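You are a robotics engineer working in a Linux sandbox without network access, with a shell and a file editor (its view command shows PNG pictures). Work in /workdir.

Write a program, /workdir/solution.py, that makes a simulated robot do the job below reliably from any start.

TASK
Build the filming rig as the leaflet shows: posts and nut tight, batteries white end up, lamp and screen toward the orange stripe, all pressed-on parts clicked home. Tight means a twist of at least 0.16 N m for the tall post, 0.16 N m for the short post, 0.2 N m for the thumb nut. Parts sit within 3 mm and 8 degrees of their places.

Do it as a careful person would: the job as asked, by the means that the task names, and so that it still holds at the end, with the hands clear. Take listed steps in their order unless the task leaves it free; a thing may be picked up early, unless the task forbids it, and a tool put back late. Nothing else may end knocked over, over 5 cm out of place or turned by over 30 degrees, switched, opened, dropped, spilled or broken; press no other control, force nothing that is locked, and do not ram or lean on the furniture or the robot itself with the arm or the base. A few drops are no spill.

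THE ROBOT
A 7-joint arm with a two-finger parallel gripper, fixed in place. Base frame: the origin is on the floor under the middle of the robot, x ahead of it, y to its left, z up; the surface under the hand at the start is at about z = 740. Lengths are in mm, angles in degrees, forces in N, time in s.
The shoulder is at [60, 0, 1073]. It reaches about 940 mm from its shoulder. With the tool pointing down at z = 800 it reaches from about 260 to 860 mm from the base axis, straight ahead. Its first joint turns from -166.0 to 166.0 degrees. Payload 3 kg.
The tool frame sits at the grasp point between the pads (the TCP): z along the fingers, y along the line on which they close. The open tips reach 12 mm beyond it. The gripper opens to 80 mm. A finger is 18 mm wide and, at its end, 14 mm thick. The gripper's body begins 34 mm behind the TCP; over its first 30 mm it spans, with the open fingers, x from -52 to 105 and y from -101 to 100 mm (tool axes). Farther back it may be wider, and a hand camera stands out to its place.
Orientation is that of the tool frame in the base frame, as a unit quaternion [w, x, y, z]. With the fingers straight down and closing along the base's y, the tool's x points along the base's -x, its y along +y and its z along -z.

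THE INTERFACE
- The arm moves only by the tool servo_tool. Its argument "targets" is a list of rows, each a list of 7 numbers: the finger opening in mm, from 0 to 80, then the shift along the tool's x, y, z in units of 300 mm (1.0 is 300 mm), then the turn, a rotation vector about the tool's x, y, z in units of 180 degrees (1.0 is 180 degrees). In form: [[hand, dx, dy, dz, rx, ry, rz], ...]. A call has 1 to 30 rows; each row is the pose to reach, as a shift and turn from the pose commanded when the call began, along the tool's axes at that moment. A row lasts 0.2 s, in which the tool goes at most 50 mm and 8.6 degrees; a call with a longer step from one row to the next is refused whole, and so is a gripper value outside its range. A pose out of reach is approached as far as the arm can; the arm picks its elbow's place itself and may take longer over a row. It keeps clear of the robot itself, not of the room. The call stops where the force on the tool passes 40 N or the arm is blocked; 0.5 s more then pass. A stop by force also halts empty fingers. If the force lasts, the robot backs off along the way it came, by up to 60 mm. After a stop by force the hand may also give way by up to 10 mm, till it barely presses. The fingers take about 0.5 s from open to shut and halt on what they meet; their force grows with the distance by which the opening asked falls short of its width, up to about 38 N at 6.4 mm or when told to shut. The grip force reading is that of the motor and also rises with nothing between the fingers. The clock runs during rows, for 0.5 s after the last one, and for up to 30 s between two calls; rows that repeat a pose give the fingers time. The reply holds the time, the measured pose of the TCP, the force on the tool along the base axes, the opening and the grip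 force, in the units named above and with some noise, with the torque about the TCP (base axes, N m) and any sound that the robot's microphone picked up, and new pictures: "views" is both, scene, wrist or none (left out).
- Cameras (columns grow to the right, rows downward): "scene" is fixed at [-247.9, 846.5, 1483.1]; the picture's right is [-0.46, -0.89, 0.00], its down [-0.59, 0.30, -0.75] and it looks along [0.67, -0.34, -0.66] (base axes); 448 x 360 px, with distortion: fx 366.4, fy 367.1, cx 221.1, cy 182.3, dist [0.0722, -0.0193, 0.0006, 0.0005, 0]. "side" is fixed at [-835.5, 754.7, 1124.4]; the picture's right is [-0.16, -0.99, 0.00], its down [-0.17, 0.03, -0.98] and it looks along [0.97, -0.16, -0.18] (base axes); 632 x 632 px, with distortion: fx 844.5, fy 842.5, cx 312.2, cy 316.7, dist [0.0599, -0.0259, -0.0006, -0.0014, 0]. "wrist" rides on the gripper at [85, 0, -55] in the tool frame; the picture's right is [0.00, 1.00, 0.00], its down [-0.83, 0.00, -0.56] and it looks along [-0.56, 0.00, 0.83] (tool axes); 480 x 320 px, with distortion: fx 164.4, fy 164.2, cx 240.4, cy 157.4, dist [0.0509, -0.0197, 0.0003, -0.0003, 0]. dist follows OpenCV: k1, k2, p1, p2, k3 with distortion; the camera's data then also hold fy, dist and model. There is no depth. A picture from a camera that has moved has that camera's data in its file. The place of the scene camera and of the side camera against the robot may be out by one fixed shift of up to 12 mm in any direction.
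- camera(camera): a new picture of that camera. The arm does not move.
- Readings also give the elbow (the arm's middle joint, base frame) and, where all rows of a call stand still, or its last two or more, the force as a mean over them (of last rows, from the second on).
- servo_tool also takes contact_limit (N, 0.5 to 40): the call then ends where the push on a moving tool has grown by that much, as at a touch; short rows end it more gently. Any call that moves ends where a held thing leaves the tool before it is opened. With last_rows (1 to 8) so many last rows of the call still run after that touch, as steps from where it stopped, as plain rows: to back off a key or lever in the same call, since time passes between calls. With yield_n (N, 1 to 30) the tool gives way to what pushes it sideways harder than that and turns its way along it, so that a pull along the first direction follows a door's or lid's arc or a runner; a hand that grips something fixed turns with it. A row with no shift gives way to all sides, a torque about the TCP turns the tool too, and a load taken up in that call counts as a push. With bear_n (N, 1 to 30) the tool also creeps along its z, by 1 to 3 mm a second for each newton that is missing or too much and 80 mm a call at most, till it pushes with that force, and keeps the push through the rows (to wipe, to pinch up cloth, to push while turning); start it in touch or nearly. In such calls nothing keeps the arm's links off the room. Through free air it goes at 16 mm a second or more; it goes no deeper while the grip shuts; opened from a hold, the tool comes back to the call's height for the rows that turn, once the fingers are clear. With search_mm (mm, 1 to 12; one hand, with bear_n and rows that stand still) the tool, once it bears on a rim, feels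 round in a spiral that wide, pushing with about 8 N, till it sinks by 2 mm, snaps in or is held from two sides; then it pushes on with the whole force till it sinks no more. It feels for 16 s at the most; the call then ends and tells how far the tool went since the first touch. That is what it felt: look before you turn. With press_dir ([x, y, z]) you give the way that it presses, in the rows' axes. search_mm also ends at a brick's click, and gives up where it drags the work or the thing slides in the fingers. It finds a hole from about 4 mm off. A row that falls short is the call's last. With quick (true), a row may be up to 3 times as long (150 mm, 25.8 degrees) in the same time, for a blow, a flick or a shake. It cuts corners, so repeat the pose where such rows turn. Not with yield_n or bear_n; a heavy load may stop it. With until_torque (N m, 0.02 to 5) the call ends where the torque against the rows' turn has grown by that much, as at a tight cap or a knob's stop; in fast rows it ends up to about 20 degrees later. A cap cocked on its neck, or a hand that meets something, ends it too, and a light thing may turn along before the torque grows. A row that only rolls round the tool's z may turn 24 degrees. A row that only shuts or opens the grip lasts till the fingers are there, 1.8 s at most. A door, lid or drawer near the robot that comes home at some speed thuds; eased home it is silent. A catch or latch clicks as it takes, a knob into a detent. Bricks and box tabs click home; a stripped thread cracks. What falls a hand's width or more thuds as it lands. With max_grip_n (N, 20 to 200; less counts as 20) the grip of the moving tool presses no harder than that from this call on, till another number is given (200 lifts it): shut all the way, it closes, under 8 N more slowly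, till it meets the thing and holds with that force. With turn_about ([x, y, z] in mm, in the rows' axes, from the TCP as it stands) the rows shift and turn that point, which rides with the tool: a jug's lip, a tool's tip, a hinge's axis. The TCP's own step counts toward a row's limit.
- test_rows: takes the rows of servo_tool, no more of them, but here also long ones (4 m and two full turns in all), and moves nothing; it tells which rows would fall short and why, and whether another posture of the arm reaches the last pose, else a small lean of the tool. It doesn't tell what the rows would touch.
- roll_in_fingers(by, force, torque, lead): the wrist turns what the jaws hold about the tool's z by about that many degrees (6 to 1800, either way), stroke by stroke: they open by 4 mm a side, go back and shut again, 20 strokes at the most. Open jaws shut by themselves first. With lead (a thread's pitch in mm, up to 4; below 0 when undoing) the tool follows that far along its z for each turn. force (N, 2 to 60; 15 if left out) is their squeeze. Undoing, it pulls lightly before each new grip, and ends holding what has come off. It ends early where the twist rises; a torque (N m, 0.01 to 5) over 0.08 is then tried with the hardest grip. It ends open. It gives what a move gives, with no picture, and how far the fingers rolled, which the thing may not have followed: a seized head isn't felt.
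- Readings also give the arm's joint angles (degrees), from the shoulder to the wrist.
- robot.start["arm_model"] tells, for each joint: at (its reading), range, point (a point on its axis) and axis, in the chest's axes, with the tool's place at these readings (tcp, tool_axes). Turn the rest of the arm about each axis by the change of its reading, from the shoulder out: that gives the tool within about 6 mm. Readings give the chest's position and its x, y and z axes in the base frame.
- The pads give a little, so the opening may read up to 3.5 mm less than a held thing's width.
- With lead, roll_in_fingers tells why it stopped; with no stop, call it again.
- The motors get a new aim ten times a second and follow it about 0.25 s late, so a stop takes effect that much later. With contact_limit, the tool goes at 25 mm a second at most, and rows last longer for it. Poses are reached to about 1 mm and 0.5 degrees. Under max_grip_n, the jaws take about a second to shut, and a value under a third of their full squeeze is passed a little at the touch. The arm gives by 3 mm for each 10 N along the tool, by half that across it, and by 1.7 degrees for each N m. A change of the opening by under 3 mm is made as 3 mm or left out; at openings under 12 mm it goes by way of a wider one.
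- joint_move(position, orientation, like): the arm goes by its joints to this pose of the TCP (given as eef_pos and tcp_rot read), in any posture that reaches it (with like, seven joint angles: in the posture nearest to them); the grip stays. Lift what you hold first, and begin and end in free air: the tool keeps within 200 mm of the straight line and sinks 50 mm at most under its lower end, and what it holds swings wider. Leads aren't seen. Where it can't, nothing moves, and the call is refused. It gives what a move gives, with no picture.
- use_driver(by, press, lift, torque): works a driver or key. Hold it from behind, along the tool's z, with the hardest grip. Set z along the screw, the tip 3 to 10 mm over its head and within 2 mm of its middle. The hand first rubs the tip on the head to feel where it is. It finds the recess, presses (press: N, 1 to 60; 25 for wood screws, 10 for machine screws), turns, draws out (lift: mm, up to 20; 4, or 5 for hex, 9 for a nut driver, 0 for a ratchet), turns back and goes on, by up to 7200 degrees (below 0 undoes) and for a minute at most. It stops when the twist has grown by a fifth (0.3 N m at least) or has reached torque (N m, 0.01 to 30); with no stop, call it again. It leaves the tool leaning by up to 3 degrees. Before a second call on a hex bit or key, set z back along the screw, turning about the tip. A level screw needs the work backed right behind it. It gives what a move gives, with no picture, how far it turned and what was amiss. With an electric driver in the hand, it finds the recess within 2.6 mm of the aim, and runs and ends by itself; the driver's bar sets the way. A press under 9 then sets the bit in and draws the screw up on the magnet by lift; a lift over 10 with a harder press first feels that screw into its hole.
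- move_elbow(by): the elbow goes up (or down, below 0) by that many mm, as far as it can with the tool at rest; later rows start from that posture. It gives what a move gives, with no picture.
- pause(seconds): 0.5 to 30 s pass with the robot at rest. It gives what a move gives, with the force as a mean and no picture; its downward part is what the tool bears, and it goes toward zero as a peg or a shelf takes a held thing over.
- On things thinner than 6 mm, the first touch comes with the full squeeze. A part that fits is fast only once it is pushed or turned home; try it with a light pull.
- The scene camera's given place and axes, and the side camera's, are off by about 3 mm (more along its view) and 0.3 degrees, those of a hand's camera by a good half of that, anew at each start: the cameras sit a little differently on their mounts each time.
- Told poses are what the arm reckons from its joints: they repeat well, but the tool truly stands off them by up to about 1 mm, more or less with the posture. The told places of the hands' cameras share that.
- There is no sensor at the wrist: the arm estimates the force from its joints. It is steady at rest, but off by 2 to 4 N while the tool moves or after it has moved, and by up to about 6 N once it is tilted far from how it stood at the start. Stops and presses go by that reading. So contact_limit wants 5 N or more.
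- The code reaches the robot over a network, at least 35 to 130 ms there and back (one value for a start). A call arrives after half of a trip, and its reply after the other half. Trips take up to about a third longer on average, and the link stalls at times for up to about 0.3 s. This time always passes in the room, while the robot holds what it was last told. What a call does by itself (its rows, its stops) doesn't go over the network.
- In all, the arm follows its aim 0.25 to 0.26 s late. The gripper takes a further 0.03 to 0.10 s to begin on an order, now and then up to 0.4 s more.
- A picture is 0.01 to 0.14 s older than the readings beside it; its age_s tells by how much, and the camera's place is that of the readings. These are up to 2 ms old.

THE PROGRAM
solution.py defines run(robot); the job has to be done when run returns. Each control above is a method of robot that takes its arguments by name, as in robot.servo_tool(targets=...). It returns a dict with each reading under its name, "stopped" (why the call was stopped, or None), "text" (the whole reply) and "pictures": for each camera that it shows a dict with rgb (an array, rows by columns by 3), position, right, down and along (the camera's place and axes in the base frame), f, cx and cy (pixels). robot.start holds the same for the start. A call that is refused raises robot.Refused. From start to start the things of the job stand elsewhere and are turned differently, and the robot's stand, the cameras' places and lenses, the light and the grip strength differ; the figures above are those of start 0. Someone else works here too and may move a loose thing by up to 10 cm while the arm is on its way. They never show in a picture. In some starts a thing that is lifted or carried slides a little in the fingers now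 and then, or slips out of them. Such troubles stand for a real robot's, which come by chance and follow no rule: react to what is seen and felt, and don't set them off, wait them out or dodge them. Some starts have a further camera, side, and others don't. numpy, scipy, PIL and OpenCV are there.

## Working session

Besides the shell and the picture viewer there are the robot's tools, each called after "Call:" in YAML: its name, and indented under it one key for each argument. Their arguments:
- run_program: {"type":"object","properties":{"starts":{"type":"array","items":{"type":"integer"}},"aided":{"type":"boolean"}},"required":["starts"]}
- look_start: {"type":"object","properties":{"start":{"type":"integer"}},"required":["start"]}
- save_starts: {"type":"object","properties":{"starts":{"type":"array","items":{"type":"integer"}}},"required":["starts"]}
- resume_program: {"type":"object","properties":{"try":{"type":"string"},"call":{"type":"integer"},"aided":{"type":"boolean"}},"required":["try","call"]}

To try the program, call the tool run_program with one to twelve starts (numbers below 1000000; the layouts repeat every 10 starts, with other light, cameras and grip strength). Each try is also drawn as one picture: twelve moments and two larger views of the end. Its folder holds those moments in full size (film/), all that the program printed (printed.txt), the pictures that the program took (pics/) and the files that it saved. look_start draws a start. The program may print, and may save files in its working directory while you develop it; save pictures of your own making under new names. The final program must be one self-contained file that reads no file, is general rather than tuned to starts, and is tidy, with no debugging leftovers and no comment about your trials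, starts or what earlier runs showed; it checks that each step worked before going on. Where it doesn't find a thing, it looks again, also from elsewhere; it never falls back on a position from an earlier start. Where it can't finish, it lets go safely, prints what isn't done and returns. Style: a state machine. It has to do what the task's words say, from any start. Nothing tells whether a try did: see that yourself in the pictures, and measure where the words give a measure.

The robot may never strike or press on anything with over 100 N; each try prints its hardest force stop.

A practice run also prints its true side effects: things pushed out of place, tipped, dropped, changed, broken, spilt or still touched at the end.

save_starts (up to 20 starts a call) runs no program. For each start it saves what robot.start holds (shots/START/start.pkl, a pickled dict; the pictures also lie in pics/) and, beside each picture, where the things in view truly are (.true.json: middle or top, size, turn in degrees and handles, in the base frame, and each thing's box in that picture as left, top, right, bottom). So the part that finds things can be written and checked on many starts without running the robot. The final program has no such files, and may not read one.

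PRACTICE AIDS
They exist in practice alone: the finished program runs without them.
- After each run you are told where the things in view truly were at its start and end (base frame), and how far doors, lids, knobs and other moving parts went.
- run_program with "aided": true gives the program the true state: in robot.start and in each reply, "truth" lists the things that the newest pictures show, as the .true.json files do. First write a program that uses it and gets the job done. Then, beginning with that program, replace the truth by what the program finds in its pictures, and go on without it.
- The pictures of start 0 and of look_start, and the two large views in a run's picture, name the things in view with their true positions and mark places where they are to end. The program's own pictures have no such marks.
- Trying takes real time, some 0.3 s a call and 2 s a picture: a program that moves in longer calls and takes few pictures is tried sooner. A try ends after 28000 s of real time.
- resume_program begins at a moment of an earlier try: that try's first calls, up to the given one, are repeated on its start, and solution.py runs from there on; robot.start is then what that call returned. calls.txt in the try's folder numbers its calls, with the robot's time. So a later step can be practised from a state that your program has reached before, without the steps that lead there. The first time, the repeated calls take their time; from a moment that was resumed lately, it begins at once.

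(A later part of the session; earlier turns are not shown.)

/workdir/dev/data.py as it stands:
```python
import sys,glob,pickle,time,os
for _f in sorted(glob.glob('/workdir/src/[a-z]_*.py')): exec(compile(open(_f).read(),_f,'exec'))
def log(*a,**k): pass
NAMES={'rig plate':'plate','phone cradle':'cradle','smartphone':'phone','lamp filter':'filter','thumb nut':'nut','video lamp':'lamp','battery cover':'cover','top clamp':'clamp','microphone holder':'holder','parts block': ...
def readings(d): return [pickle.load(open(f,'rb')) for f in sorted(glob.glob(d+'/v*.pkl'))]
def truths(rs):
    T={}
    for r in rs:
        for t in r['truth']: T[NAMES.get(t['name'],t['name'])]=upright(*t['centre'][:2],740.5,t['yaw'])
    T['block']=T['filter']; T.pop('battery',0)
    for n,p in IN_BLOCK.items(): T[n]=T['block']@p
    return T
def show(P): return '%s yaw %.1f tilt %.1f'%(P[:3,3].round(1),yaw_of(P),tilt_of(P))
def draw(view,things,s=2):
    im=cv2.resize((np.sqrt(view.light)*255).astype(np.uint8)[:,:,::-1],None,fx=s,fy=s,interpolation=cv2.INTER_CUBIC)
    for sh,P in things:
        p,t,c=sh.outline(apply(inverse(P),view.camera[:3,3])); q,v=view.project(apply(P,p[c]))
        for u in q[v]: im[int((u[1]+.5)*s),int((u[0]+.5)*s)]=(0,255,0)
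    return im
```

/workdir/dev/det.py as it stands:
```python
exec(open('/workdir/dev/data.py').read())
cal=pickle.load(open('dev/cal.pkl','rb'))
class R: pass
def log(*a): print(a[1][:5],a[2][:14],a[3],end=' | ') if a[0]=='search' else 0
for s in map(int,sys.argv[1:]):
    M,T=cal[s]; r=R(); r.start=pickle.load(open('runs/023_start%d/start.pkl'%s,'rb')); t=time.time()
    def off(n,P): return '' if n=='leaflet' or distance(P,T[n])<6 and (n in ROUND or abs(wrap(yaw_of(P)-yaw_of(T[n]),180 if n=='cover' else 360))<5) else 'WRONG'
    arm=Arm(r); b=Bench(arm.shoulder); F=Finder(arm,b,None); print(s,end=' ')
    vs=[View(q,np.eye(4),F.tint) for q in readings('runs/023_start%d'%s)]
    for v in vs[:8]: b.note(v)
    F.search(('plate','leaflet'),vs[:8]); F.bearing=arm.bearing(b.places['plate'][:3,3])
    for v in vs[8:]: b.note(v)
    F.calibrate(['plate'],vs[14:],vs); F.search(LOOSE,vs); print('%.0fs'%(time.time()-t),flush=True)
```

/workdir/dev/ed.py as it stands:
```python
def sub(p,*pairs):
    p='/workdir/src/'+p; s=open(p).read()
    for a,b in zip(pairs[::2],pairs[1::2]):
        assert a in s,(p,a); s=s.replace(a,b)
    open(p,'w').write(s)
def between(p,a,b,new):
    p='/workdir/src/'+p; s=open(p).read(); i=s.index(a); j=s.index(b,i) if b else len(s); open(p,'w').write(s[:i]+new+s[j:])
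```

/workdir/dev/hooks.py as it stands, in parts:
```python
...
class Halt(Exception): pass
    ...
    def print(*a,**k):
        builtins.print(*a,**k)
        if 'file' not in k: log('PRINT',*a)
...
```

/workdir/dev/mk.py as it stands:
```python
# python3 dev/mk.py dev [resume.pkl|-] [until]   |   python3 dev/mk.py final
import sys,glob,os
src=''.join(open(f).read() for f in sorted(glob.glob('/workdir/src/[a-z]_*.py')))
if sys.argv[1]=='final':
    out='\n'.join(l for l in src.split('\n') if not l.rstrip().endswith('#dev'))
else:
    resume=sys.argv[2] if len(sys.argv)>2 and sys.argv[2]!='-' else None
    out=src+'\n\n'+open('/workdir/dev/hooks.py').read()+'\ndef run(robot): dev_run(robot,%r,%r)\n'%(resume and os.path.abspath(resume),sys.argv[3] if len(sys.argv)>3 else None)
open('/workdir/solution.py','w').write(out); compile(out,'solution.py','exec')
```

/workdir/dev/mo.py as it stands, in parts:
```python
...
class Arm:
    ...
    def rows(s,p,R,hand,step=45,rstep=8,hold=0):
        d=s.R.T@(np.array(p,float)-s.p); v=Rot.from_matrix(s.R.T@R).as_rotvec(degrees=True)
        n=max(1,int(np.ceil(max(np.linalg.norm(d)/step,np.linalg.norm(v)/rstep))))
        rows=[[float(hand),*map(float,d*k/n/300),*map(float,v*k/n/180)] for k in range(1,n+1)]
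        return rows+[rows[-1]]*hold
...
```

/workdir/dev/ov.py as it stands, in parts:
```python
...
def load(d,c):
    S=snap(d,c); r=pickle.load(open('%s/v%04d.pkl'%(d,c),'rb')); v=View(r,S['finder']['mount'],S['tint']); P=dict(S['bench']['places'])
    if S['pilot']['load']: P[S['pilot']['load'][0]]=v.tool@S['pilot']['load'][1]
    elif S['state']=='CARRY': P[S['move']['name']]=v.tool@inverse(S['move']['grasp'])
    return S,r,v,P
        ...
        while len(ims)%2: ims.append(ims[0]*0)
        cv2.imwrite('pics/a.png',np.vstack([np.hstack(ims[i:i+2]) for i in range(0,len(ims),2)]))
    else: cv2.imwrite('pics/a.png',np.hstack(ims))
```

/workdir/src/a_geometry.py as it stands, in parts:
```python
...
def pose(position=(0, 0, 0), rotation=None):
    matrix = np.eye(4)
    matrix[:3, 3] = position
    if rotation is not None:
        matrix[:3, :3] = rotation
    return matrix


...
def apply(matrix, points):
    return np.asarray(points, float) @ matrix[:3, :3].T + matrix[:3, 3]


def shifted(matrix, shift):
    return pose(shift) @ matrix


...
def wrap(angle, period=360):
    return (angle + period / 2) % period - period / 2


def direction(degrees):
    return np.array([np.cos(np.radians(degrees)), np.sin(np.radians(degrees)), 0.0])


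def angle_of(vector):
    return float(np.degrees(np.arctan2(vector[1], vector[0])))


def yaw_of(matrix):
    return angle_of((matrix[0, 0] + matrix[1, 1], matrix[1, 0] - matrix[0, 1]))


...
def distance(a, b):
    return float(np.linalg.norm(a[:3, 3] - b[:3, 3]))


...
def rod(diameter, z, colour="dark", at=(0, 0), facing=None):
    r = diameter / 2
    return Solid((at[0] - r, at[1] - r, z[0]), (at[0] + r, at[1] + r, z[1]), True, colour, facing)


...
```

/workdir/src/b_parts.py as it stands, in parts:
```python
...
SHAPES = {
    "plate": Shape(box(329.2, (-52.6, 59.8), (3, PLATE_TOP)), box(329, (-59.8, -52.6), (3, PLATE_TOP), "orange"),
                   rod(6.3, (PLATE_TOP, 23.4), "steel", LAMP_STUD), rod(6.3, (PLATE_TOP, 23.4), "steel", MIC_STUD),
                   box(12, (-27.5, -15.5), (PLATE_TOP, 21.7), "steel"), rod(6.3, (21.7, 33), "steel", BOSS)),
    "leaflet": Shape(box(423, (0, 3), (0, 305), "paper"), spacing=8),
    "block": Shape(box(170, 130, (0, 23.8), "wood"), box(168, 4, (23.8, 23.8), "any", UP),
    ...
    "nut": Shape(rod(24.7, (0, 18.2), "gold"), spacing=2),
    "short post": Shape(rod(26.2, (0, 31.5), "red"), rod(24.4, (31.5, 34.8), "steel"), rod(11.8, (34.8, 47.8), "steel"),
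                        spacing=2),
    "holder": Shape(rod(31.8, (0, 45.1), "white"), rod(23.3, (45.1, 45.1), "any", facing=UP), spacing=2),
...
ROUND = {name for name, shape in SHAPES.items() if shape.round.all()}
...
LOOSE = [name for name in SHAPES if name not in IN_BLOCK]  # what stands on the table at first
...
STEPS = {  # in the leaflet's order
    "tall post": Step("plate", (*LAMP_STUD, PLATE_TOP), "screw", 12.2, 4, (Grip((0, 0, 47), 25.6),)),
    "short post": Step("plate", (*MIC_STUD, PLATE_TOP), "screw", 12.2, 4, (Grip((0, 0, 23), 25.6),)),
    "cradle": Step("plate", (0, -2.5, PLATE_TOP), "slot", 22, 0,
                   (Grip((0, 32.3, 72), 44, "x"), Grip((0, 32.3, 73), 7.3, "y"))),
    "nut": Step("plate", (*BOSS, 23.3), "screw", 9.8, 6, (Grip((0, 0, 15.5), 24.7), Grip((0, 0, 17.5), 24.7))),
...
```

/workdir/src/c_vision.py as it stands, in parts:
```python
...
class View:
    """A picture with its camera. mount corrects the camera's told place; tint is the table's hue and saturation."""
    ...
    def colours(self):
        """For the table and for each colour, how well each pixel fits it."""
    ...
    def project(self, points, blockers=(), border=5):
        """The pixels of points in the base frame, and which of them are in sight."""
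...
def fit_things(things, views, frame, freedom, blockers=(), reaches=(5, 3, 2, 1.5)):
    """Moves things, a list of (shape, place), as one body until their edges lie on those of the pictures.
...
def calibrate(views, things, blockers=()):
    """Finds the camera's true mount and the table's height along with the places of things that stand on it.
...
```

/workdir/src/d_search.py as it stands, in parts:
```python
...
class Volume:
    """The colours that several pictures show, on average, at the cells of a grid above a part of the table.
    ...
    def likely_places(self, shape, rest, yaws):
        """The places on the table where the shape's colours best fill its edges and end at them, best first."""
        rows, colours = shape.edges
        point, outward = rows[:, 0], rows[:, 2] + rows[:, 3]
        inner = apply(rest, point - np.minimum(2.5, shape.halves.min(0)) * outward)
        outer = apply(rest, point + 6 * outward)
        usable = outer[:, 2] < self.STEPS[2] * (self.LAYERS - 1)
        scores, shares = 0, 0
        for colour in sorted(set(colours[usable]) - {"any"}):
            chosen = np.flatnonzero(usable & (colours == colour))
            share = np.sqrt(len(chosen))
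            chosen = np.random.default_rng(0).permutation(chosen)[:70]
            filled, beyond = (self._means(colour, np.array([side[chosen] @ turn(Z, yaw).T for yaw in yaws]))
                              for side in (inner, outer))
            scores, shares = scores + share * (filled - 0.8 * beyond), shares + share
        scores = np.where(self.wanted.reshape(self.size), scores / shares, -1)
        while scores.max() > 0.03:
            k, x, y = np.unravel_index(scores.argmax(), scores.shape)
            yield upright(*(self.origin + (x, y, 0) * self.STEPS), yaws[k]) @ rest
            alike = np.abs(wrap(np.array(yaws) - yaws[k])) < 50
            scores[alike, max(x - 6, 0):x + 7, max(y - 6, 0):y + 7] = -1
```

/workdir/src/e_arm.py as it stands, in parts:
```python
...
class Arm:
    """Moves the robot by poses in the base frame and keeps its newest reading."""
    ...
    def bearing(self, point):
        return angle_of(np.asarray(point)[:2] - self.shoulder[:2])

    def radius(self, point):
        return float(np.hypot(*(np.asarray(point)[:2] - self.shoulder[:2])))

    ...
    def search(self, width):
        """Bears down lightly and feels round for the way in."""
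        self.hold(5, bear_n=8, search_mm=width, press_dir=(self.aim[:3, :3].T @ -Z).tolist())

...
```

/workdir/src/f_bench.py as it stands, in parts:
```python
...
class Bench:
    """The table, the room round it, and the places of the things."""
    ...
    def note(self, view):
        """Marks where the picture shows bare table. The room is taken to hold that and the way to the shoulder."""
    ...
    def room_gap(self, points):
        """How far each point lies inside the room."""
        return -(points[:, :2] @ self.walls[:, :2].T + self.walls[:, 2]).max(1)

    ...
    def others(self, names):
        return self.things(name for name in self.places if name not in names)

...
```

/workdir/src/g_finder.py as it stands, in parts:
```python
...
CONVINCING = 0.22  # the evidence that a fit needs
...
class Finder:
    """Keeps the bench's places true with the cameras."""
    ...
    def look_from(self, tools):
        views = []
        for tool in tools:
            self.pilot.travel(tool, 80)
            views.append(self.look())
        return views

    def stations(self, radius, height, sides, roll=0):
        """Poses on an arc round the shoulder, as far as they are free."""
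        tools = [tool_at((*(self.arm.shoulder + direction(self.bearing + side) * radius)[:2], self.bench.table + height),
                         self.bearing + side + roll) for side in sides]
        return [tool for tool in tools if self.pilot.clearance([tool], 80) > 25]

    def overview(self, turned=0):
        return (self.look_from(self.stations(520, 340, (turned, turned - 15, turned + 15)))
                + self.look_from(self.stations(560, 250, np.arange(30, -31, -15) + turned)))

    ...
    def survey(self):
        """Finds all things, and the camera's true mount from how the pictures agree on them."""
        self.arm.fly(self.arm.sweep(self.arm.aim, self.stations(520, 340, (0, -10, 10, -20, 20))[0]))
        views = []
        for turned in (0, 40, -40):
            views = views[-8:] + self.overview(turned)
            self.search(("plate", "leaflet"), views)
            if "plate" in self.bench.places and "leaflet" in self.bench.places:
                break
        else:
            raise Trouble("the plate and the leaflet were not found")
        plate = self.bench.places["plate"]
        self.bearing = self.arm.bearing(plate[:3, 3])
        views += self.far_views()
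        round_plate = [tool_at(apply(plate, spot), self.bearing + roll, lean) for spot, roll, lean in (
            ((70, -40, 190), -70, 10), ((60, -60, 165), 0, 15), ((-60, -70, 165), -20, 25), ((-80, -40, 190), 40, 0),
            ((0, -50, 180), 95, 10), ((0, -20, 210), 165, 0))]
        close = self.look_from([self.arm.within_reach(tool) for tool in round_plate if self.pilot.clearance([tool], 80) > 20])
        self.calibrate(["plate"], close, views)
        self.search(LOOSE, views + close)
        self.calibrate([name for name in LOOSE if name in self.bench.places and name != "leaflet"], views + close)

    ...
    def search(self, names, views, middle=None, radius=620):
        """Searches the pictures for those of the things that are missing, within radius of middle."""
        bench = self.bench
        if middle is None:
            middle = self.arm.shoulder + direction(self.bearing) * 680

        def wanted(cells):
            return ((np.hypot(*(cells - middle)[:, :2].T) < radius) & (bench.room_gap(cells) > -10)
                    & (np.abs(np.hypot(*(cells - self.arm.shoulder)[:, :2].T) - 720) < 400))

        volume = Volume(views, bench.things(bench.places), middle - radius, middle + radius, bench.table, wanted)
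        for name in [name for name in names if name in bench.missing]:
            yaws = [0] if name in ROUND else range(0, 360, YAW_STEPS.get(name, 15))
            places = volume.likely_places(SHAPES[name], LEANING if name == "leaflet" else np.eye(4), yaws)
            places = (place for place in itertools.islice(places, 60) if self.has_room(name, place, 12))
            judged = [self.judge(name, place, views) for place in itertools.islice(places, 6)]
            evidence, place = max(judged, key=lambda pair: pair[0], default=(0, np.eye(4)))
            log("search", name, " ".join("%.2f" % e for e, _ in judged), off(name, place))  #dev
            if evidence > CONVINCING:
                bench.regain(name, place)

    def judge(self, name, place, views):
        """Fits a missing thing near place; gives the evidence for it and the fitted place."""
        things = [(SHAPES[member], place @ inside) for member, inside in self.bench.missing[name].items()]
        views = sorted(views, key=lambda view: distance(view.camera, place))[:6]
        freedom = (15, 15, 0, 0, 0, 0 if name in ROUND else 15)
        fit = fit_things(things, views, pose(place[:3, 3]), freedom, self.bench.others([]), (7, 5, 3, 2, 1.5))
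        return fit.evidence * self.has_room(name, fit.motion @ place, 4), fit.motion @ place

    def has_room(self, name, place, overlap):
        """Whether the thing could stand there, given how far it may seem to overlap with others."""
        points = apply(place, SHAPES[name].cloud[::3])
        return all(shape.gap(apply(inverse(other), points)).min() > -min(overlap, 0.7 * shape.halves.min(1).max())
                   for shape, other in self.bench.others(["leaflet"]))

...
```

View /workdir/start0/pics/000_scene.png

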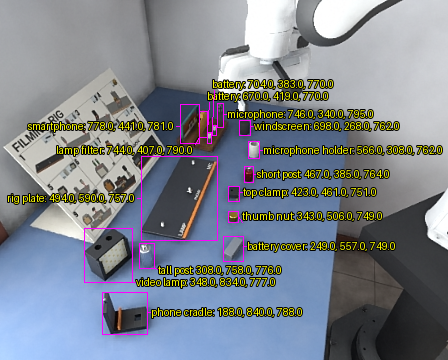

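```bash
cd /workdir; export OMP_NUM_THREADS=1 OPENBLAS_NUM_THREADS=1; cat > dev/det2.py <<'E'
exec(open('/workdir/dev/data.py').read())
cal=pickle.load(open('dev/cal.pkl','rb'))
class R: pass
def off(n,P): return ''
for s in map(int,sys.argv[1:]):
    M,T=cal[s]; r=R(); r.start=pickle.load(open('runs/023_start%d/start.pkl'%s,'rb')); t=time.time()
    arm=Arm(r); b=Bench(arm.shoulder); F=Finder(arm,b,None); print(s,end=' ')
    vs=[View(q,np.eye(4),F.tint) for q in readings('runs/023_start%d'%s)]
    for v in vs[:8]: b.note(v)
    F.search(('plate','leaflet'),vs[:8]); F.bearing=arm.bearing(b.places['plate'][:3,3])
    for v in vs[8:]: b.note(v)
    F.calibrate(['plate'],vs[14:],vs)
    middle=arm.shoulder+direction(F.bearing)*680
    for n in LOOSE:
        if n not in b.missing: continue
        P=T[n].copy(); P[2,3]=b.table; c=P[:3,3][None]
        things=[(SHAPES[m],P@i) for m,i in b.missing[n].items()]
        views=sorted(vs,key=lambda v:distance(v.camera,P))[:6]
        f=fit_things(things,views,pose(P[:3,3]),(15,15,0,0,0,0 if n in ROUND else 15),b.others([]),(7,5,3,2,1.5))
        print('%s[m%.0f g%.0f r%.0f room%d s%.2f c%.2f]'%(n[:5],np.hypot(*(c-middle)[0,:2]),b.room_gap(c)[0],arm.radius(c[0]),F.has_room(n,P,4),f.support,f.colour),end=' ')
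    print(flush=True)
E
(python3 dev/det2.py 20 21 23 > /tmp/a.txt &  python3 dev/det2.py 24 27 29 > /tmp/b.txt; wait); cat /tmp/a.txt /tmp/b.txt
```

```text
20 block[m315 g295 r797 room1 s0.62 c0.73] lamp[m309 g292 r883 room1 s0.81 c0.74] cradl[m400 g206 r849 room1 s0.70 c0.75] nut[m126 g454 r580 room1 s0.63 c0.58] short[m163 g473 r561 room1 s0.65 c0.30] holde[m261 g359 r593 room1 s0.83 c0.82] cover[m213 g386 r590 room1 s0.74 c0.71] winds[m365 g236 r692 room1 s0.51 c0.93] clamp[m95 g501 r588 room1 s0.74 c0.73] tall [m261 g348 r798 room1 s0.66 c0.97] 
21 block[m343 g275 r826 room1 s0.74 c0.72] lamp[m300 g273 r894 room1 s0.77 c0.84] cradl[m402 g210 r808 room1 s0.75 c0.77] nut[m143 g438 r560 room1 s0.68 c0.50] short[m183 g447 r518 room1 s0.72 c0.38] holde[m204 g394 r679 room1 s0.93 c0.68] cover[m282 g350 r670 room1 s0.79 c0.79] winds[m355 g244 r713 room1 s0.46 c0.89] clamp[m57 g472 r623 room1 s0.75 c0.82] tall [m292 g318 r774 room1 s0.66 c0.97] 
23 block[m333 g277 r833 room1 s0.60 c0.74] lamp[m297 g274 r887 room1 s0.73 c0.80] cradl[m368 g251 r843 room1 s0.62 c0.81] nut[m147 g447 r605 room1 s0.60 c0.59] short[m243 g396 r543 room1 s0.80 c0.26] holde[m157 g448 r627 room1 s0.85 c0.89] cover[m159 g462 r670 room1 s0.77 c0.81] winds[m235 g363 r659 room1 s0.45 c0.94] clamp[m86 g487 r613 room1 s0.61 c0.75] tall [m264 g354 r775 room1 s0.54 c0.99] 
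24 block[m291 g283 r791 room1 s0.61 c0.75] lamp[m338 g293 r884 room1 s0.68 c0.79] cradl[m392 g250 r778 room1 s0.65 c0.70] nut[m159 g445 r579 room1 s0.62 c0.56] short[m107 g492 r592 room1 s0.64 c0.39] holde[m176 g439 r549 room1 s0.84 c0.78] cover[m242 g368 r782 room1 s0.72 c0.73] winds[m308 g296 r561 room1 s0.47 c0.87] clamp[m93 g501 r587 room1 s0.70 c0.74] tall [m268 g274 r867 room1 s0.50 c0.98] 
27 block[m387 g214 r737 room1 s0.69 c0.74] lamp[m223 g308 r726 room1 s0.76 c0.81] cradl[m378 g200 r757 room1 s0.78 c0.66] nut[m263 g364 r494 room1 s0.70 c0.58] short[m364 g318 r327 room1 s0.69 c0.53] holde[m329 g402 r489 room1 s0.86 c0.67] cover[m287 g370 r559 room1 s0.81 c0.65] winds[m443 g304 r381 room1 s0.00 c0.00] clamp[m190 g434 r537 room1 s0.78 c0.70] tall [m229 g363 r652 room1 s0.56 c0.97] 
29 block[m344 g271 r801 room1 s0.68 c0.65] lamp[m283 g291 r877 room1 s0.73 c0.70] cradl[m411 g201 r848 room1 s0.78 c0.73] nut[m182 g424 r613 room1 s0.63 c0.59] short[m259 g368 r573 room1 s0.71 c0.39] holde[m274 g333 r636 room1 s0.86 c0.71] cover[m254 g381 r633 room1 s0.85 c0.66] winds[m362 g242 r675 room1 s0.52 c0.88] clamp[m121 g508 r569 room1 s0.76 c0.73] tall [m222 g364 r795 room1 s0.59 c0.97] 
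```

```bash
cd /workdir; export OMP_NUM_THREADS=1 OPENBLAS_NUM_THREADS=1; cat > /tmp/e.py <<'E'
exec(open('/workdir/dev/ed.py').read())
sub('b_parts.py','''rod(26.2, (0, 31.5), "red"), rod(24.4, (31.5, 34.8), "steel"), rod(11.8, (34.8, 47.8), "steel"),
                        spacing=2),''','''rod(26.2, (0, 31.5), "red"), rod(24.4, (31.5, 34.8), "any"), rod(11.8, (34.8, 47.8), "any"),
                        spacing=2),''')
sub('g_finder.py','''        def wanted(cells):
            return ((np.hypot(*(cells - middle)[:, :2].T) < radius) & (bench.room_gap(cells) > -10)
                    & (np.abs(np.hypot(*(cells - self.arm.shoulder)[:, :2].T) - 720) < 400))

        volume = Volume(views, bench.things(bench.places), middle - radius, middle + radius, bench.table, wanted)''',
'''        def wanted(cells):
            return ((np.hypot(*(cells - middle)[:, :2].T) < radius) & (bench.room_gap(cells) > -10)
                    & (np.abs(np.hypot(*(cells - self.arm.shoulder)[:, :2].T) - 680) < 440))

        volume = Volume(views, bench.others(["leaflet"]), middle - radius, middle + radius, bench.table, wanted)''')
E
python3 /tmp/e.py; (python3 dev/det.py 20 21 22 23 24 > /tmp/a.txt &  python3 dev/det.py 25 26 27 28 29 > /tmp/b.txt; wait); cat /tmp/a.txt /tmp/b.txt
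```

```text
20 plate 0.50 0.28 0.29  | leafl 0.68 0.16 0.17  | block 0.15 0.45 0.03  | lamp 0.01 0.04 0.05 WRONG | cradl 0.53 0.16 0.00  | nut 0.38 0.00 0.00  | short 0.19  | holde 0.69 0.03 0.00  | cover 0.53 0.53 0.03  | winds 0.47 0.09 0.12  | clamp 0.40 0.55 0.20  | tall  0.64 0.06 0.00  | 29s
21 plate 0.56 0.27 0.29  | leafl 0.82 0.19 0.19  | block 0.14 0.53 0.04  | lamp 0.00 0.00 0.00 WRONG | cradl 0.57 0.18 0.01  | nut 0.35 0.00  | short 0.26  | holde 0.63 0.21 0.01  | cover 0.63 0.62 0.22  | winds 0.41 0.06 0.11  | clamp 0.62 0.41 0.15  | tall  0.64 0.00 0.27  | 19s
22 plate 0.49 0.26 0.26  | leafl 0.67 0.11 0.43  | block 0.18 0.51 0.00  | lamp 0.00 0.00 0.00 WRONG | cradl 0.58 0.21 0.00  | nut 0.36 0.00 0.00  | short 0.35 0.00 0.01  | holde 0.50 0.25 0.00  | cover 0.45 0.48 0.20  | winds 0.41 0.00 0.13  | clamp 0.54 0.40 0.15  | tall  0.58 0.05 0.00  | 20s
23 plate 0.51 0.13 0.28  | leafl 0.76 0.16 0.12  | block 0.13 0.04 0.45  | lamp 0.00 0.00 0.25 WRONG | cradl 0.50 0.19 0.13  | nut 0.36 0.00  | short 0.26 0.00 0.00  | holde 0.75 0.34 0.21  | cover 0.64 0.62 0.03  | winds 0.41 0.00 0.08  | clamp 0.31 0.46 0.20  | tall  0.54 0.00 0.05  | 20s
24 plate 0.45 0.23 0.13  | leafl 0.62 0.56 0.15  | block 0.17 0.45 0.03  | lamp 0.00 0.00 0.00 WRONG | cradl 0.45 0.00 0.00  | nut 0.36 0.00  | short 0.26 0.00  | holde 0.66 0.16 0.26  | cover 0.50 0.52 0.03  | winds 0.39 0.12 0.00  | clamp 0.52 0.38 0.12  | tall  0.49 0.00 0.16  | 19s
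25 plate 0.47 0.25 0.14  | leafl 0.78 0.17 0.16  | block 0.14 0.49 0.00  | lamp 0.00 0.00 0.00 WRONG | cradl 0.60 0.19 0.00  | nut 0.37  | short 0.30 0.00  | holde 0.56 0.47 0.35  | cover 0.64 0.68 0.16  | winds 0.41 0.00 0.09  | clamp 0.58 0.39 0.14  | tall  0.58 0.00 0.08  | 28s
26 plate 0.58 0.31 0.26  | leafl 0.80 0.30 0.15  | block 0.09 0.44 0.03  | lamp 0.00 0.07 0.00 WRONG | cradl 0.51 0.13 0.08  | nut 0.44 0.00  | short 0.34 0.03  | holde 0.66 0.20 0.33  | cover 0.50 0.51 0.06  | winds 0.38 0.11 0.18  | clamp 0.56 0.36 0.18  | tall  0.60 0.30 0.00  | 19s
27 plate 0.59 0.28 0.23  | leafl 0.77 0.39 0.24  | block 0.19 0.51 0.04  | lamp 0.00 0.00 0.00 WRONG | cradl 0.52 0.11 0.02  | nut 0.41 0.00 0.00  | short 0.52 0.00 0.00  | holde 0.55 0.00 0.13  | cover 0.53 0.54 0.05  | winds 0.00 0.00 0.11 WRONG | clamp 0.42 0.55 0.00  | tall  0.56 0.19 0.03  | 20s
28 plate 0.53 0.29 0.31  | leafl 0.74 0.52 0.13  | block 0.17 0.00 0.52  | lamp 0.00 0.00 0.00 WRONG | cradl 0.55 0.16 0.00  | nut 0.40 0.00 0.00  | short 0.29 0.00  | holde 0.58 0.00 0.37  | cover 0.17 0.24 0.10  | winds 0.41 0.14 0.00  | clamp 0.66 0.43 0.23  | tall  0.64 0.00 0.26  | 19s
29 plate 0.50 0.30 0.21  | leafl 0.59 0.32 0.28  | block 0.13 0.45 0.04  | lamp 0.00 0.00 0.00 WRONG | cradl 0.57 0.05 0.05  | nut 0.36  | short 0.39 0.00 0.00  | holde 0.63 0.00 0.07  | cover 0.11 0.10 0.08  | winds 0.46 0.13 0.00  | clamp 0.55 0.37 0.20  | tall  0.58 0.10 0.06  | 19s
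```

```bash
cd /workdir; export OMP_NUM_THREADS=1 OPENBLAS_NUM_THREADS=1; cat > dev/det3.py <<'E'
exec(open('/workdir/dev/data.py').read())
cal=pickle.load(open('dev/cal.pkl','rb'))
class R: pass
def off(n,P): return ''
name=sys.argv[1].replace('_',' ')
for s in map(int,sys.argv[2:]):
    M,T=cal[s]; r=R(); r.start=pickle.load(open('runs/023_start%d/start.pkl'%s,'rb')); t=time.time()
    arm=Arm(r); b=Bench(arm.shoulder); F=Finder(arm,b,None); print(s)
    vs=[View(q,np.eye(4),F.tint) for q in readings('runs/023_start%d'%s)]
    for v in vs[:8]: b.note(v)
    F.search(('plate','leaflet'),vs[:8]); F.bearing=arm.bearing(b.places['plate'][:3,3])
    for v in vs[8:]: b.note(v)
    F.calibrate(['plate'],vs[14:],vs)
    middle=arm.shoulder+direction(F.bearing)*680; radius=620
    def wanted(cells): return ((np.hypot(*(cells - middle)[:, :2].T) < radius) & (b.room_gap(cells) > -10)& (np.abs(np.hypot(*(cells - arm.shoulder)[:, :2].T) - 680) < 440))
    V=Volume(vs,b.others(['leaflet']),middle-radius,middle+radius,b.table,wanted)
    for P in itertools.islice(V.likely_places(SHAPES[name],np.eye(4),range(0,360,10)),14):
        n=min(T,key=lambda k:distance(T[k],P)); print('  %s %.0f y%.0f room%d'%(n,distance(T[n],P),wrap(yaw_of(P)-yaw_of(T[n])),F.has_room(name,P,12)),end=';')
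    print()
    ims=[np.hstack([V.colours[c][l] for l in (1,6,11)]) for c in ('dark','white')]
    cv2.imwrite('pics/a.png',(np.vstack(ims)*255).astype(np.uint8))
E
python3 dev/det3.py lamp 22
```

```text
22
  leaflet 158 y-178 room1;  leaflet 184 y-168 room1;  leaflet 120 y172 room1;  leaflet 139 y-178 room1;  leaflet 125 y-178 room1;  leaflet 184 y-178 room1;  leaflet 145 y-178 room1;  leaflet 216 y-168 room1;  lamp 3 y-1 room1;  leaflet 235 y-178 room1;  tall post 234 y30 room1;  lamp 6 y179 room1;  leaflet 120 y-178 room1;  phone 261 y172 room1;
```

View /workdir/pics/a.png

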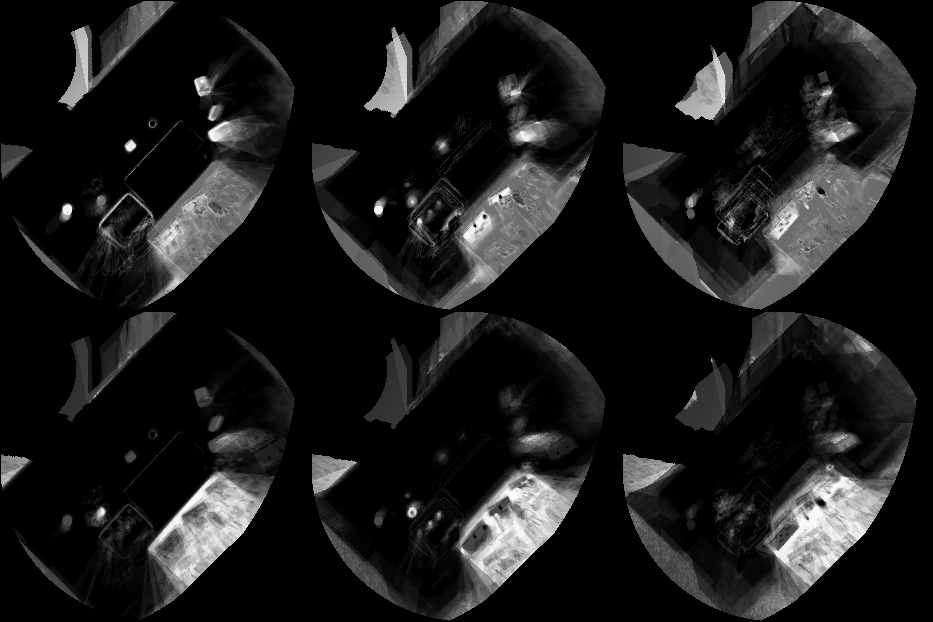

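```bash
cd /workdir; export OMP_NUM_THREADS=1 OPENBLAS_NUM_THREADS=1; cat > /tmp/e.py <<'E'
exec(open('/workdir/dev/ed.py').read())
sub('d_search.py','''        usable = outer[:, 2] < self.STEPS[2] * (self.LAYERS - 1)
''','''        usable = (outer[:, 2] < self.STEPS[2] * (self.LAYERS - 1)) & np.any(rows[:, 2] != rows[:, 3], axis=1)
''')
sub('g_finder.py','''            evidence, place = max(judged, key=lambda pair: pair[0], default=(0, np.eye(4)))
''','''            evidence, place = max(judged, key=lambda pair: pair[0], default=(0, np.eye(4)))
            if 0 < evidence < 2 * CONVINCING:
                nudged = [self.judge(name, shifted(place, 5 * direction(side)), views) for side in range(0, 360, 90)]
                evidence, place = max([(evidence, place), *nudged], key=lambda pair: pair[0])
''','''" ".join("%.2f" % e for e, _ in judged)''','''"%.2f:" % evidence + " ".join("%.2f" % e for e, _ in judged)''')
E
python3 /tmp/e.py; sed -i 's/a\[2\]\[:14\]/a[2][:19]/' dev/det.py; (python3 dev/det.py 20 21 22 23 24 > /tmp/a.txt &  python3 dev/det.py 25 26 27 28 29 > /tmp/b.txt; wait); cat /tmp/a.txt /tmp/b.txt
```

```text
20 plate 0.50:0.50 0.28 0.29  | leafl 0.68:0.68 0.16 0.17  | block 0.45:0.15 0.45 0.03  | lamp 0.60:0.60 0.32 0.00  | cradl 0.53:0.53 0.19 0.05  | nut 0.40:0.38 0.00 0.00  | short 0.20:0.19  | holde 0.69:0.69 0.03 0.00  | cover 0.53:0.53 0.53 0.03  | winds 0.47:0.47 0.09 0.00  | clamp 0.55:0.55 0.40 0.13  | tall  0.64:0.64 0.06 0.00  | 19s
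21 plate 0.56:0.56 0.27 0.29  | leafl 0.82:0.82 0.19 0.19  | block 0.53:0.14 0.53 0.04  | lamp 0.64:0.64 0.32 0.19  | cradl 0.57:0.57 0.03 0.00  | nut 0.37:0.35 0.00  | short 0.26:0.26  | holde 0.63:0.63 0.21 0.01  | cover 0.63:0.63 0.62 0.22  | winds 0.43:0.41 0.06 0.15  | clamp 0.62:0.62 0.41 0.15  | tall  0.64:0.64 0.00 0.27  | 23s
22 plate 0.49:0.49 0.26 0.26  | leafl 0.67:0.67 0.11 0.43  | block 0.51:0.18 0.51 0.00  | lamp 0.67:0.67 0.38 0.00  | cradl 0.58:0.58 0.00 0.00  | nut 0.39:0.36 0.00 0.00  | short 0.35:0.35 0.00 0.01  | holde 0.50:0.50 0.25 0.00  | cover 0.48:0.45 0.48 0.20  | winds 0.41:0.41 0.00 0.15  | clamp 0.54:0.54 0.40 0.15  | tall  0.58:0.58 0.05 0.00  | 23s
23 plate 0.51:0.51 0.13 0.28  | leafl 0.76:0.76 0.16 0.12  | block 0.45:0.13 0.04 0.45  | lamp 0.59:0.59 0.37 0.19  | cradl 0.50:0.50 0.00 0.02  | nut 0.36:0.36 0.00  | short 0.27:0.26 0.00 0.00  | holde 0.75:0.75 0.34 0.21  | cover 0.64:0.64 0.62 0.03  | winds 0.41:0.41 0.00 0.08  | clamp 0.46:0.46 0.32 0.13  | tall  0.54:0.54 0.00 0.00  | 24s
24 plate 0.45:0.45 0.23 0.13  | leafl 0.62:0.62 0.56 0.15  | block 0.45:0.17 0.45 0.03  | lamp 0.54:0.54 0.00 0.00  | cradl 0.45:0.45 0.00 0.00  | nut 0.37:0.36 0.00  | short 0.26:0.26 0.00  | holde 0.66:0.66 0.16 0.26  | cover 0.52:0.50 0.52 0.03  | winds 0.40:0.39 0.12 0.00  | clamp 0.52:0.52 0.38 0.12  | tall  0.49:0.49 0.00 0.16  | 23s
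25 plate 0.47:0.47 0.25 0.14  | leafl 0.78:0.78 0.17 0.16  | block 0.49:0.14 0.49 0.00  | lamp 0.64:0.64 0.35 0.19  | cradl 0.60:0.60 0.00 0.03  | nut 0.38:0.37  | short 0.33:0.30 0.00  | holde 0.56:0.56 0.47 0.35  | cover 0.68:0.64 0.68 0.16  | winds 0.41:0.41 0.00 0.09  | clamp 0.58:0.58 0.39 0.13  | tall  0.58:0.58 0.00 0.08  | 21s
26 plate 0.58:0.58 0.31 0.26  | leafl 0.80:0.80 0.30 0.15  | block 0.44:0.09 0.44 0.03  | lamp 0.56:0.56 0.28 0.00  | cradl 0.51:0.51 0.08 0.12  | nut 0.44:0.44 0.00  | short 0.35:0.34 0.03  | holde 0.66:0.66 0.20 0.33  | cover 0.51:0.50 0.51 0.06  | winds 0.38:0.38 0.18 0.10  | clamp 0.56:0.56 0.36 0.16  | tall  0.60:0.60 0.30 0.00  | 23s
27 plate 0.59:0.59 0.28 0.23  | leafl 0.77:0.77 0.39 0.24  | block 0.51:0.19 0.51 0.04  | lamp 0.62:0.62 0.22 0.08  | cradl 0.52:0.52 0.08 0.00  | nut 0.41:0.41 0.00 0.00  | short 0.52:0.52 0.00 0.00  | holde 0.55:0.55 0.00 0.13  | cover 0.54:0.53 0.54 0.05  | winds 0.18:0.00 0.00 0.11 WRONG | clamp 0.55:0.00 0.55 0.42  | tall  0.56:0.56 0.19 0.03  | 21s
28 plate 0.53:0.53 0.29 0.31  | leafl 0.74:0.74 0.52 0.13  | block 0.52:0.17 0.00 0.52  | lamp 0.65:0.65 0.00 0.35  | cradl 0.55:0.55 0.00 0.00  | nut 0.40:0.40 0.00 0.00  | short 0.29:0.29 0.00  | holde 0.58:0.58 0.00 0.37  | cover 0.58:0.17 0.24 0.10  | winds 0.42:0.41 0.00 0.07  | clamp 0.66:0.66 0.43 0.13  | tall  0.64:0.64 0.00 0.26  | 22s
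29 plate 0.50:0.50 0.30 0.21  | leafl 0.59:0.59 0.32 0.28  | block 0.45:0.13 0.45 0.04  | lamp 0.51:0.51 0.32 0.00  | cradl 0.57:0.57 0.06 0.13  | nut 0.41:0.36  | short 0.39:0.39 0.00 0.00  | holde 0.63:0.63 0.00 0.07  | cover 0.56:0.11 0.10 0.08  | winds 0.46:0.46 0.00 0.11  | clamp 0.55:0.55 0.37 0.20  | tall  0.58:0.58 0.10 0.06  | 21s
```

```bash
cd /workdir; export OMP_NUM_THREADS=1 OPENBLAS_NUM_THREADS=1; cat > /tmp/v.py <<'E'
exec(open('/workdir/dev/data.py').read())
cal=pickle.load(open('dev/cal.pkl','rb'))
rows=[]
for s in (20,23,27):
    M,T=cal[s]; st=pickle.load(open('runs/023_start%d/start.pkl'%s,'rb')); tint=View(st,np.eye(4),None,'scene').tint
    vs=[View(q,M,tint) for q in readings('runs/023_start%d'%s)]; row=[]
    for n in ('short post','tall post'):
        P=T[n]; c=apply(P,SHAPES[n].middle)[None]
        for v in sorted([v for v in vs if v.project(c,border=25)[1][0]],key=lambda v:distance(v.camera,P))[:2]:
            u=v.project(c)[0][0].astype(int); S=6
            im=draw(v,[],S); x,y=(u-24)*S
            row.append(im[y:y+48*S,x:x+48*S])
    rows.append(np.hstack(row))
cv2.imwrite('pics/a.png',np.vstack(rows))
E
python3 /tmp/v.py
```

```text
Traceback (most recent call last):
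  File "/tmp/v.py", line 14, in <module>
    cv2.imwrite('pics/a.png',np.vstack(rows))
                             ~~~~~~~~~^^^^^^
ValueError: all the input array dimensions except for the concatenation axis must match exactly, but along dimension 1, the array at index 0 has size 1152 and the array at index 2 has size 864
```

View /workdir/pics/a.png

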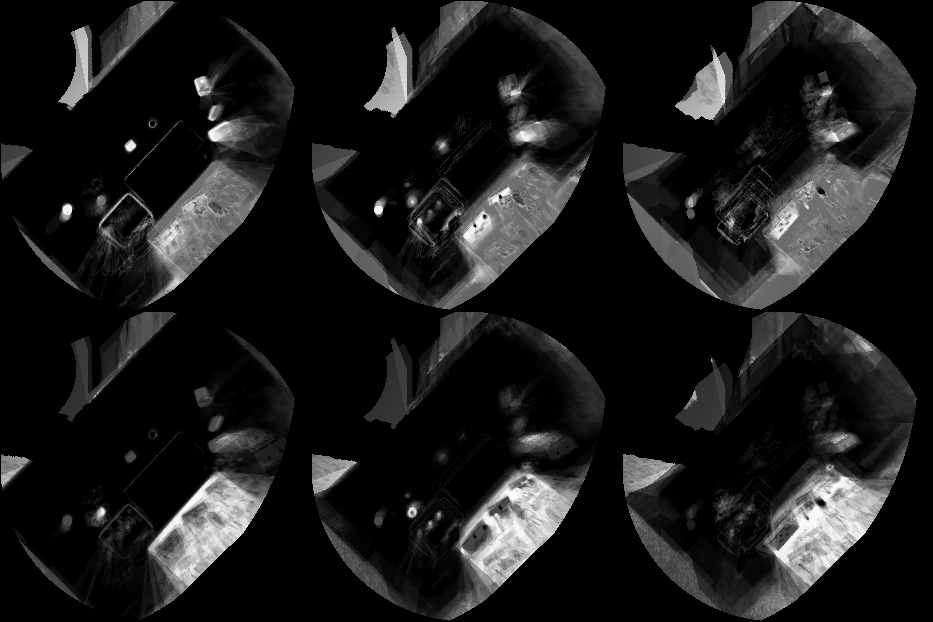

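```bash
cd /workdir; export OMP_NUM_THREADS=1 OPENBLAS_NUM_THREADS=1; sed -i 's/rows.append(np.hstack(row))/rows.append(np.hstack((row+[row[0]*0]*4)[:4]))/' /tmp/v.py; python3 /tmp/v.py
```

```text
(no output)
```

View /workdir/pics/a.png

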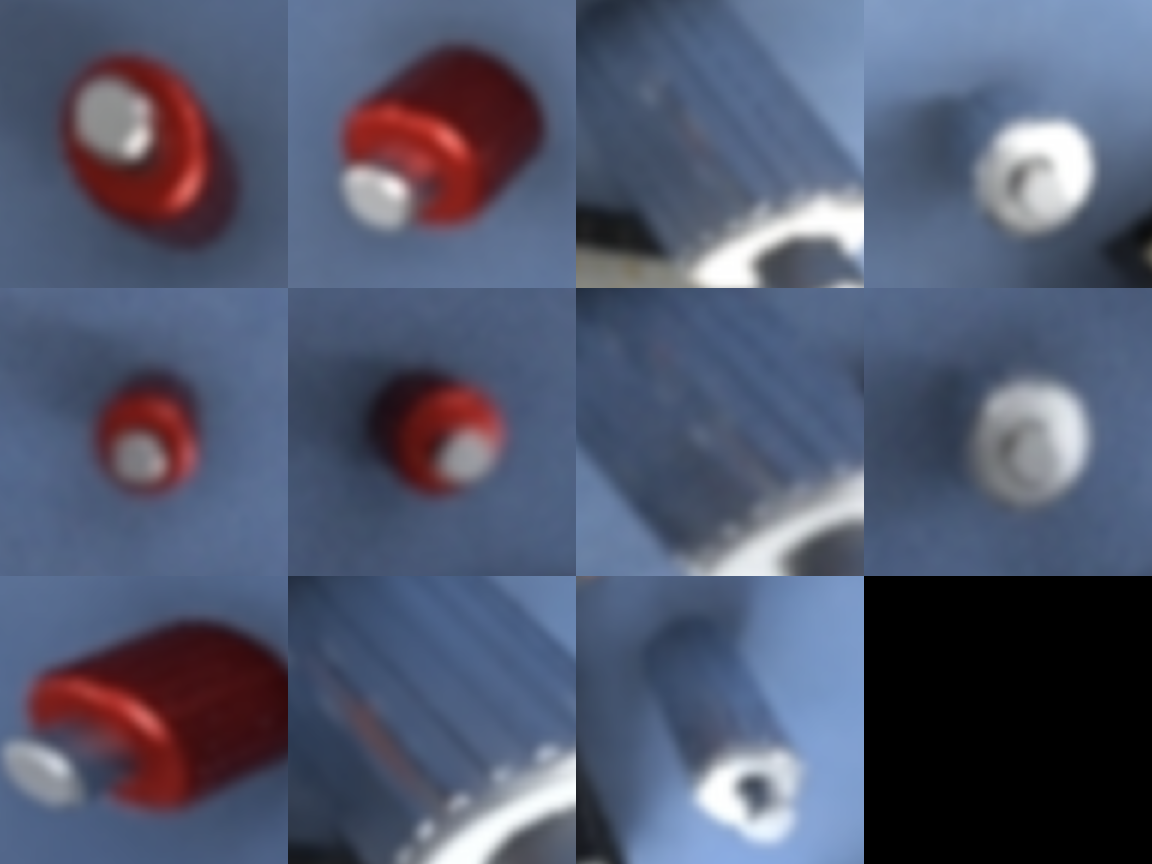

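```bash
cd /workdir; export OMP_NUM_THREADS=1 OPENBLAS_NUM_THREADS=1; cat > /tmp/e.py <<'E'
exec(open('/workdir/dev/ed.py').read())
sub('b_parts.py','''rod(26.2, (0, 31.5), "red"), rod(24.4, (31.5, 34.8), "any"), rod(11.8, (34.8, 47.8), "any"),''','''rod(26.2, (0, 31.5), "any"), rod(24.4, (31.5, 34.8), "red"), rod(11.8, (34.8, 47.8), "any"),''')
E
python3 /tmp/e.py; (python3 dev/det.py 20 21 23  > /tmp/a.txt &  python3 dev/det.py 24 27 28 > /tmp/b.txt; wait); cat /tmp/a.txt /tmp/b.txt | grep -o 'short[^|]*'; python3 - <<'E'
exec(open('/workdir/dev/data.py').read())
cal=pickle.load(open('dev/cal.pkl','rb'))
for s in range(20,30):
    M,T=cal[s]; b=lambda P:angle_of(P[:2,3]-(60,0)); r=lambda P:np.hypot(*(P[:2,3]-(60,0)))
    print(s,'plate %.0f/%.0f'%(r(T['plate']),b(T['plate'])),' '.join('%s %.0f/%.0f'%(n[:4],r(T[n]),b(T[n])-b(T['plate'])) for n in LOOSE[1:]))
E
```

```text
short 0.59:0.59 0.08 0.01  
short 0.67:0.67 0.04 0.01  
short 0.67:0.67 0.04 0.00  
short 0.58:0.58 0.00 0.00  
short 0.68:0.29 0.00 0.04  
short 0.67:0.67 0.03 0.01  
20 plate 733/54 leaf 970/-1 bloc 797/-23 lamp 883/17 crad 849/28 nut 580/7 shor 561/-10 hold 593/-22 cove 590/18 wind 692/-31 clam 588/-2 tall 798/18
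21 plate 770/54 leaf 986/-0 bloc 826/-24 lamp 894/15 crad 808/30 nut 560/7 shor 518/-8 hold 679/-17 cove 670/24 wind 713/-29 clam 623/-0 tall 774/22
22 plate 720/55 leaf 966/-5 bloc 785/-21 lamp 871/15 crad 754/27 nut 605/9 shor 598/-22 hold 665/-24 cove 823/20 wind 641/-36 clam 578/-2 tall 866/8
23 plate 753/53 leaf 990/0 bloc 833/-23 lamp 887/16 crad 843/25 nut 605/11 shor 543/-19 hold 627/-13 cove 670/13 wind 659/-20 clam 614/5 tall 775/19
24 plate 744/51 leaf 988/1 bloc 791/-21 lamp 884/20 crad 778/30 nut 579/11 shor 592/-6 hold 549/-11 cove 782/17 wind 561/-27 clam 587/-0 tall 867/14
25 plate 742/53 leaf 1002/1 bloc 823/-24 lamp 876/17 crad 831/28 nut 610/11 shor 618/-16 hold 511/-13 cove 659/24 wind 611/-35 clam 610/-0 tall 733/17
26 plate 769/53 leaf 1000/1 bloc 809/-23 lamp 853/15 crad 787/29 nut 550/10 shor 672/-17 hold 625/-19 cove 587/18 wind 676/-25 clam 646/12 tall 772/22
27 plate 619/14 leaf 814/-3 bloc 737/-31 lamp 726/18 crad 757/30 nut 494/18 shor 327/-11 hold 489/-27 cove 559/24 wind 381/-37 clam 537/12 tall 652/20
28 plate 733/52 leaf 992/-2 bloc 812/-22 lamp 852/16 crad 873/23 nut 597/13 shor 522/-15 hold 611/-23 cove 631/18 wind 680/-23 clam 606/-5 tall 755/16
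29 plate 775/54 leaf 976/2 bloc 801/-25 lamp 877/15 crad 848/29 nut 613/15 shor 573/-22 hold 636/-24 cove 633/22 wind 675/-31 clam 569/-4 tall 795/15
```

```bash
cd /workdir; cat > /tmp/e.py <<'E'
exec(open('/workdir/dev/ed.py').read())
sub('g_finder.py','''        return (self.look_from(self.stations(520, 340, (turned, turned - 15, turned + 15)))
''','''        return (self.look_from(self.stations(400, 340, (turned - 20, turned, turned + 20)))
                + self.look_from(self.stations(520, 340, (turned - 12, turned + 12)))
''','views = views[-8:] + self.overview(turned)','views = views[-10:] + self.overview(turned)')
E
python3 /tmp/e.py; python3 dev/mk.py dev
```

```text
(no output)
```

Call:
run_program:
  starts: [7,1]
  aided: true

```text
start 7: the program ran to its end; ended at 1114 s after 456 calls; force stops 0; side effects: rig cover is still touched; picture: runs/030_start7/film.png
truly, at the start (base frame, mm): rig plate middle [660.0, 150.0, 757.0], turned -90.0 degrees; phone cradle middle [604.0, 525.0, 788.0], turned -86.0 degrees; smartphone middle [804.0, -194.0, 781.0], turned -59.0 degrees; microphone middle [751.0, -285.0, 795.0], turned -59.0 degrees; lamp filter middle [763.0, -219.0, 790.0], turned -59.0 degrees; battery middle [694.0, -191.0, 770.0], turned -59.0 degrees; battery middle [720.0, -233.0, 770.0], turned -59.0 degrees; tall post middle [602.0, 363.0, 776.0], turned 99.0 degrees; short post middle [386.0, 18.0, 764.0], turned 84.0 degrees; thumb nut middle [475.0, 265.0, 749.0], turned 78.0 degrees; video lamp middle [675.0, 383.0, 777.0], turned -106.0 degrees; battery cover middle [497.0, 347.0, 749.0], turned -123.0 degrees; top clamp middle [542.0, 236.0, 751.0], turned -107.0 degrees; microphone holder middle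 [536.0, -109.0, 762.0], turned -85.0 degrees; windscreen middle [410.0, -151.0, 762.0], turned -70.0 degrees; parts block middle [763.0, -219.0, 752.0], turned -59.0 degrees
truly, at the end (base frame, mm): rig plate middle [660.0, 151.0, 757.0], turned -90.0 degrees; phone cradle middle [657.0, 151.0, 799.0], turned -89.0 degrees; smartphone middle [804.0, -194.0, 781.0], turned -59.0 degrees; microphone middle [751.0, -285.0, 795.0], turned -59.0 degrees; lamp filter middle [648.0, 287.0, 861.0], turned -90.0 degrees; battery middle [674.0, 302.0, 873.0], turned -12.0 degrees; battery middle [675.0, 270.0, 873.0], turned 2.0 degrees; tall post middle [670.0, 286.0, 788.0], turned 100.0 degrees; short post middle [670.0, 16.0, 775.0], turned 84.0 degrees; thumb nut middle [638.0, 151.0, 772.0], turned -178.0 degrees; video lamp middle [666.0, 286.0, 849.0], turned -90.0 degrees; battery cover middle [676.0, 289.0, 896.0], turned -90.0 degrees; top clamp middle [542.0, 236.0, 751.0], turned -107.0 degrees; microphone holder middle [670.0, 16.0, 809.0], turned -71.0 degrees; windscreen middle [410.0, -151.0, 762.0], turned -70.0 degrees; leaflet middle [859.0, 162.0, 873.0], turned -92.0 degrees
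cover, press: the cover did not click
halted

start 1: the program ran to its end; ended at 1430 s after 623 calls; force stops 0; side effects: none; picture: runs/030_start1/film.png
truly, at the start (base frame, mm): rig plate middle [515.0, 620.0, 757.0], turned -61.0 degrees; phone cradle middle [151.0, 801.0, 788.0], turned -86.0 degrees; smartphone middle [813.0, 439.0, 781.0], turned -51.0 degrees; microphone middle [772.0, 342.0, 795.0], turned -51.0 degrees; lamp filter middle [775.0, 409.0, 790.0], turned -51.0 degrees; battery middle [703.0, 427.0, 770.0], turned -51.0 degrees; battery middle [734.0, 388.0, 770.0], turned -51.0 degrees; tall post middle [252.0, 750.0, 776.0], turned 121.0 degrees; short post middle [422.0, 368.0, 764.0], turned 156.0 degrees; thumb nut middle [331.0, 487.0, 749.0], turned 156.0 degrees; video lamp middle [378.0, 834.0, 777.0], turned -52.0 degrees; battery cover middle [201.0, 653.0, 749.0], turned -44.0 degrees; top clamp middle [431.0, 498.0, 751.0], turned -63.0 degrees; microphone holder middle [605.0, 401.0, 762.0], turned -29.0 degrees; windscreen middle [710.0, 293.0, 762.0], turned -10.0 degrees
truly, at the end (base frame, mm): rig plate middle [503.0, 586.0, 757.0], turned -50.0 degrees; phone cradle middle [501.0, 584.0, 799.0], turned -50.0 degrees; smartphone middle [813.0, 439.0, 781.0], turned -51.0 degrees; microphone middle [772.0, 342.0, 795.0], turned -51.0 degrees; lamp filter middle [775.0, 409.0, 790.0], turned -51.0 degrees; battery middle [703.0, 427.0, 770.0], turned -51.0 degrees; battery middle [734.0, 388.0, 770.0], turned -51.0 degrees; tall post middle [424.0, 696.0, 788.0], turned 101.0 degrees; short post middle [597.0, 489.0, 775.0], turned 150.0 degrees; thumb nut middle [486.0, 572.0, 772.0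], turned -97.0 degrees; video lamp middle [378.0, 834.0, 777.0], turned -52.0 degrees; battery cover middle [201.0, 653.0, 749.0], turned -44.0 degrees; top clamp middle [431.0, 498.0, 751.0], turned -63.0 degrees; microphone holder middle [605.0, 401.0, 762.0], turned -29.0 degrees; windscreen middle [710.0, 293.0, 762.0], turned -10.0 degrees; leaflet middle [645.0, 794.0, 873.0], turned -45.0 degrees
nut, screw: the nut does not get tight
halted
```

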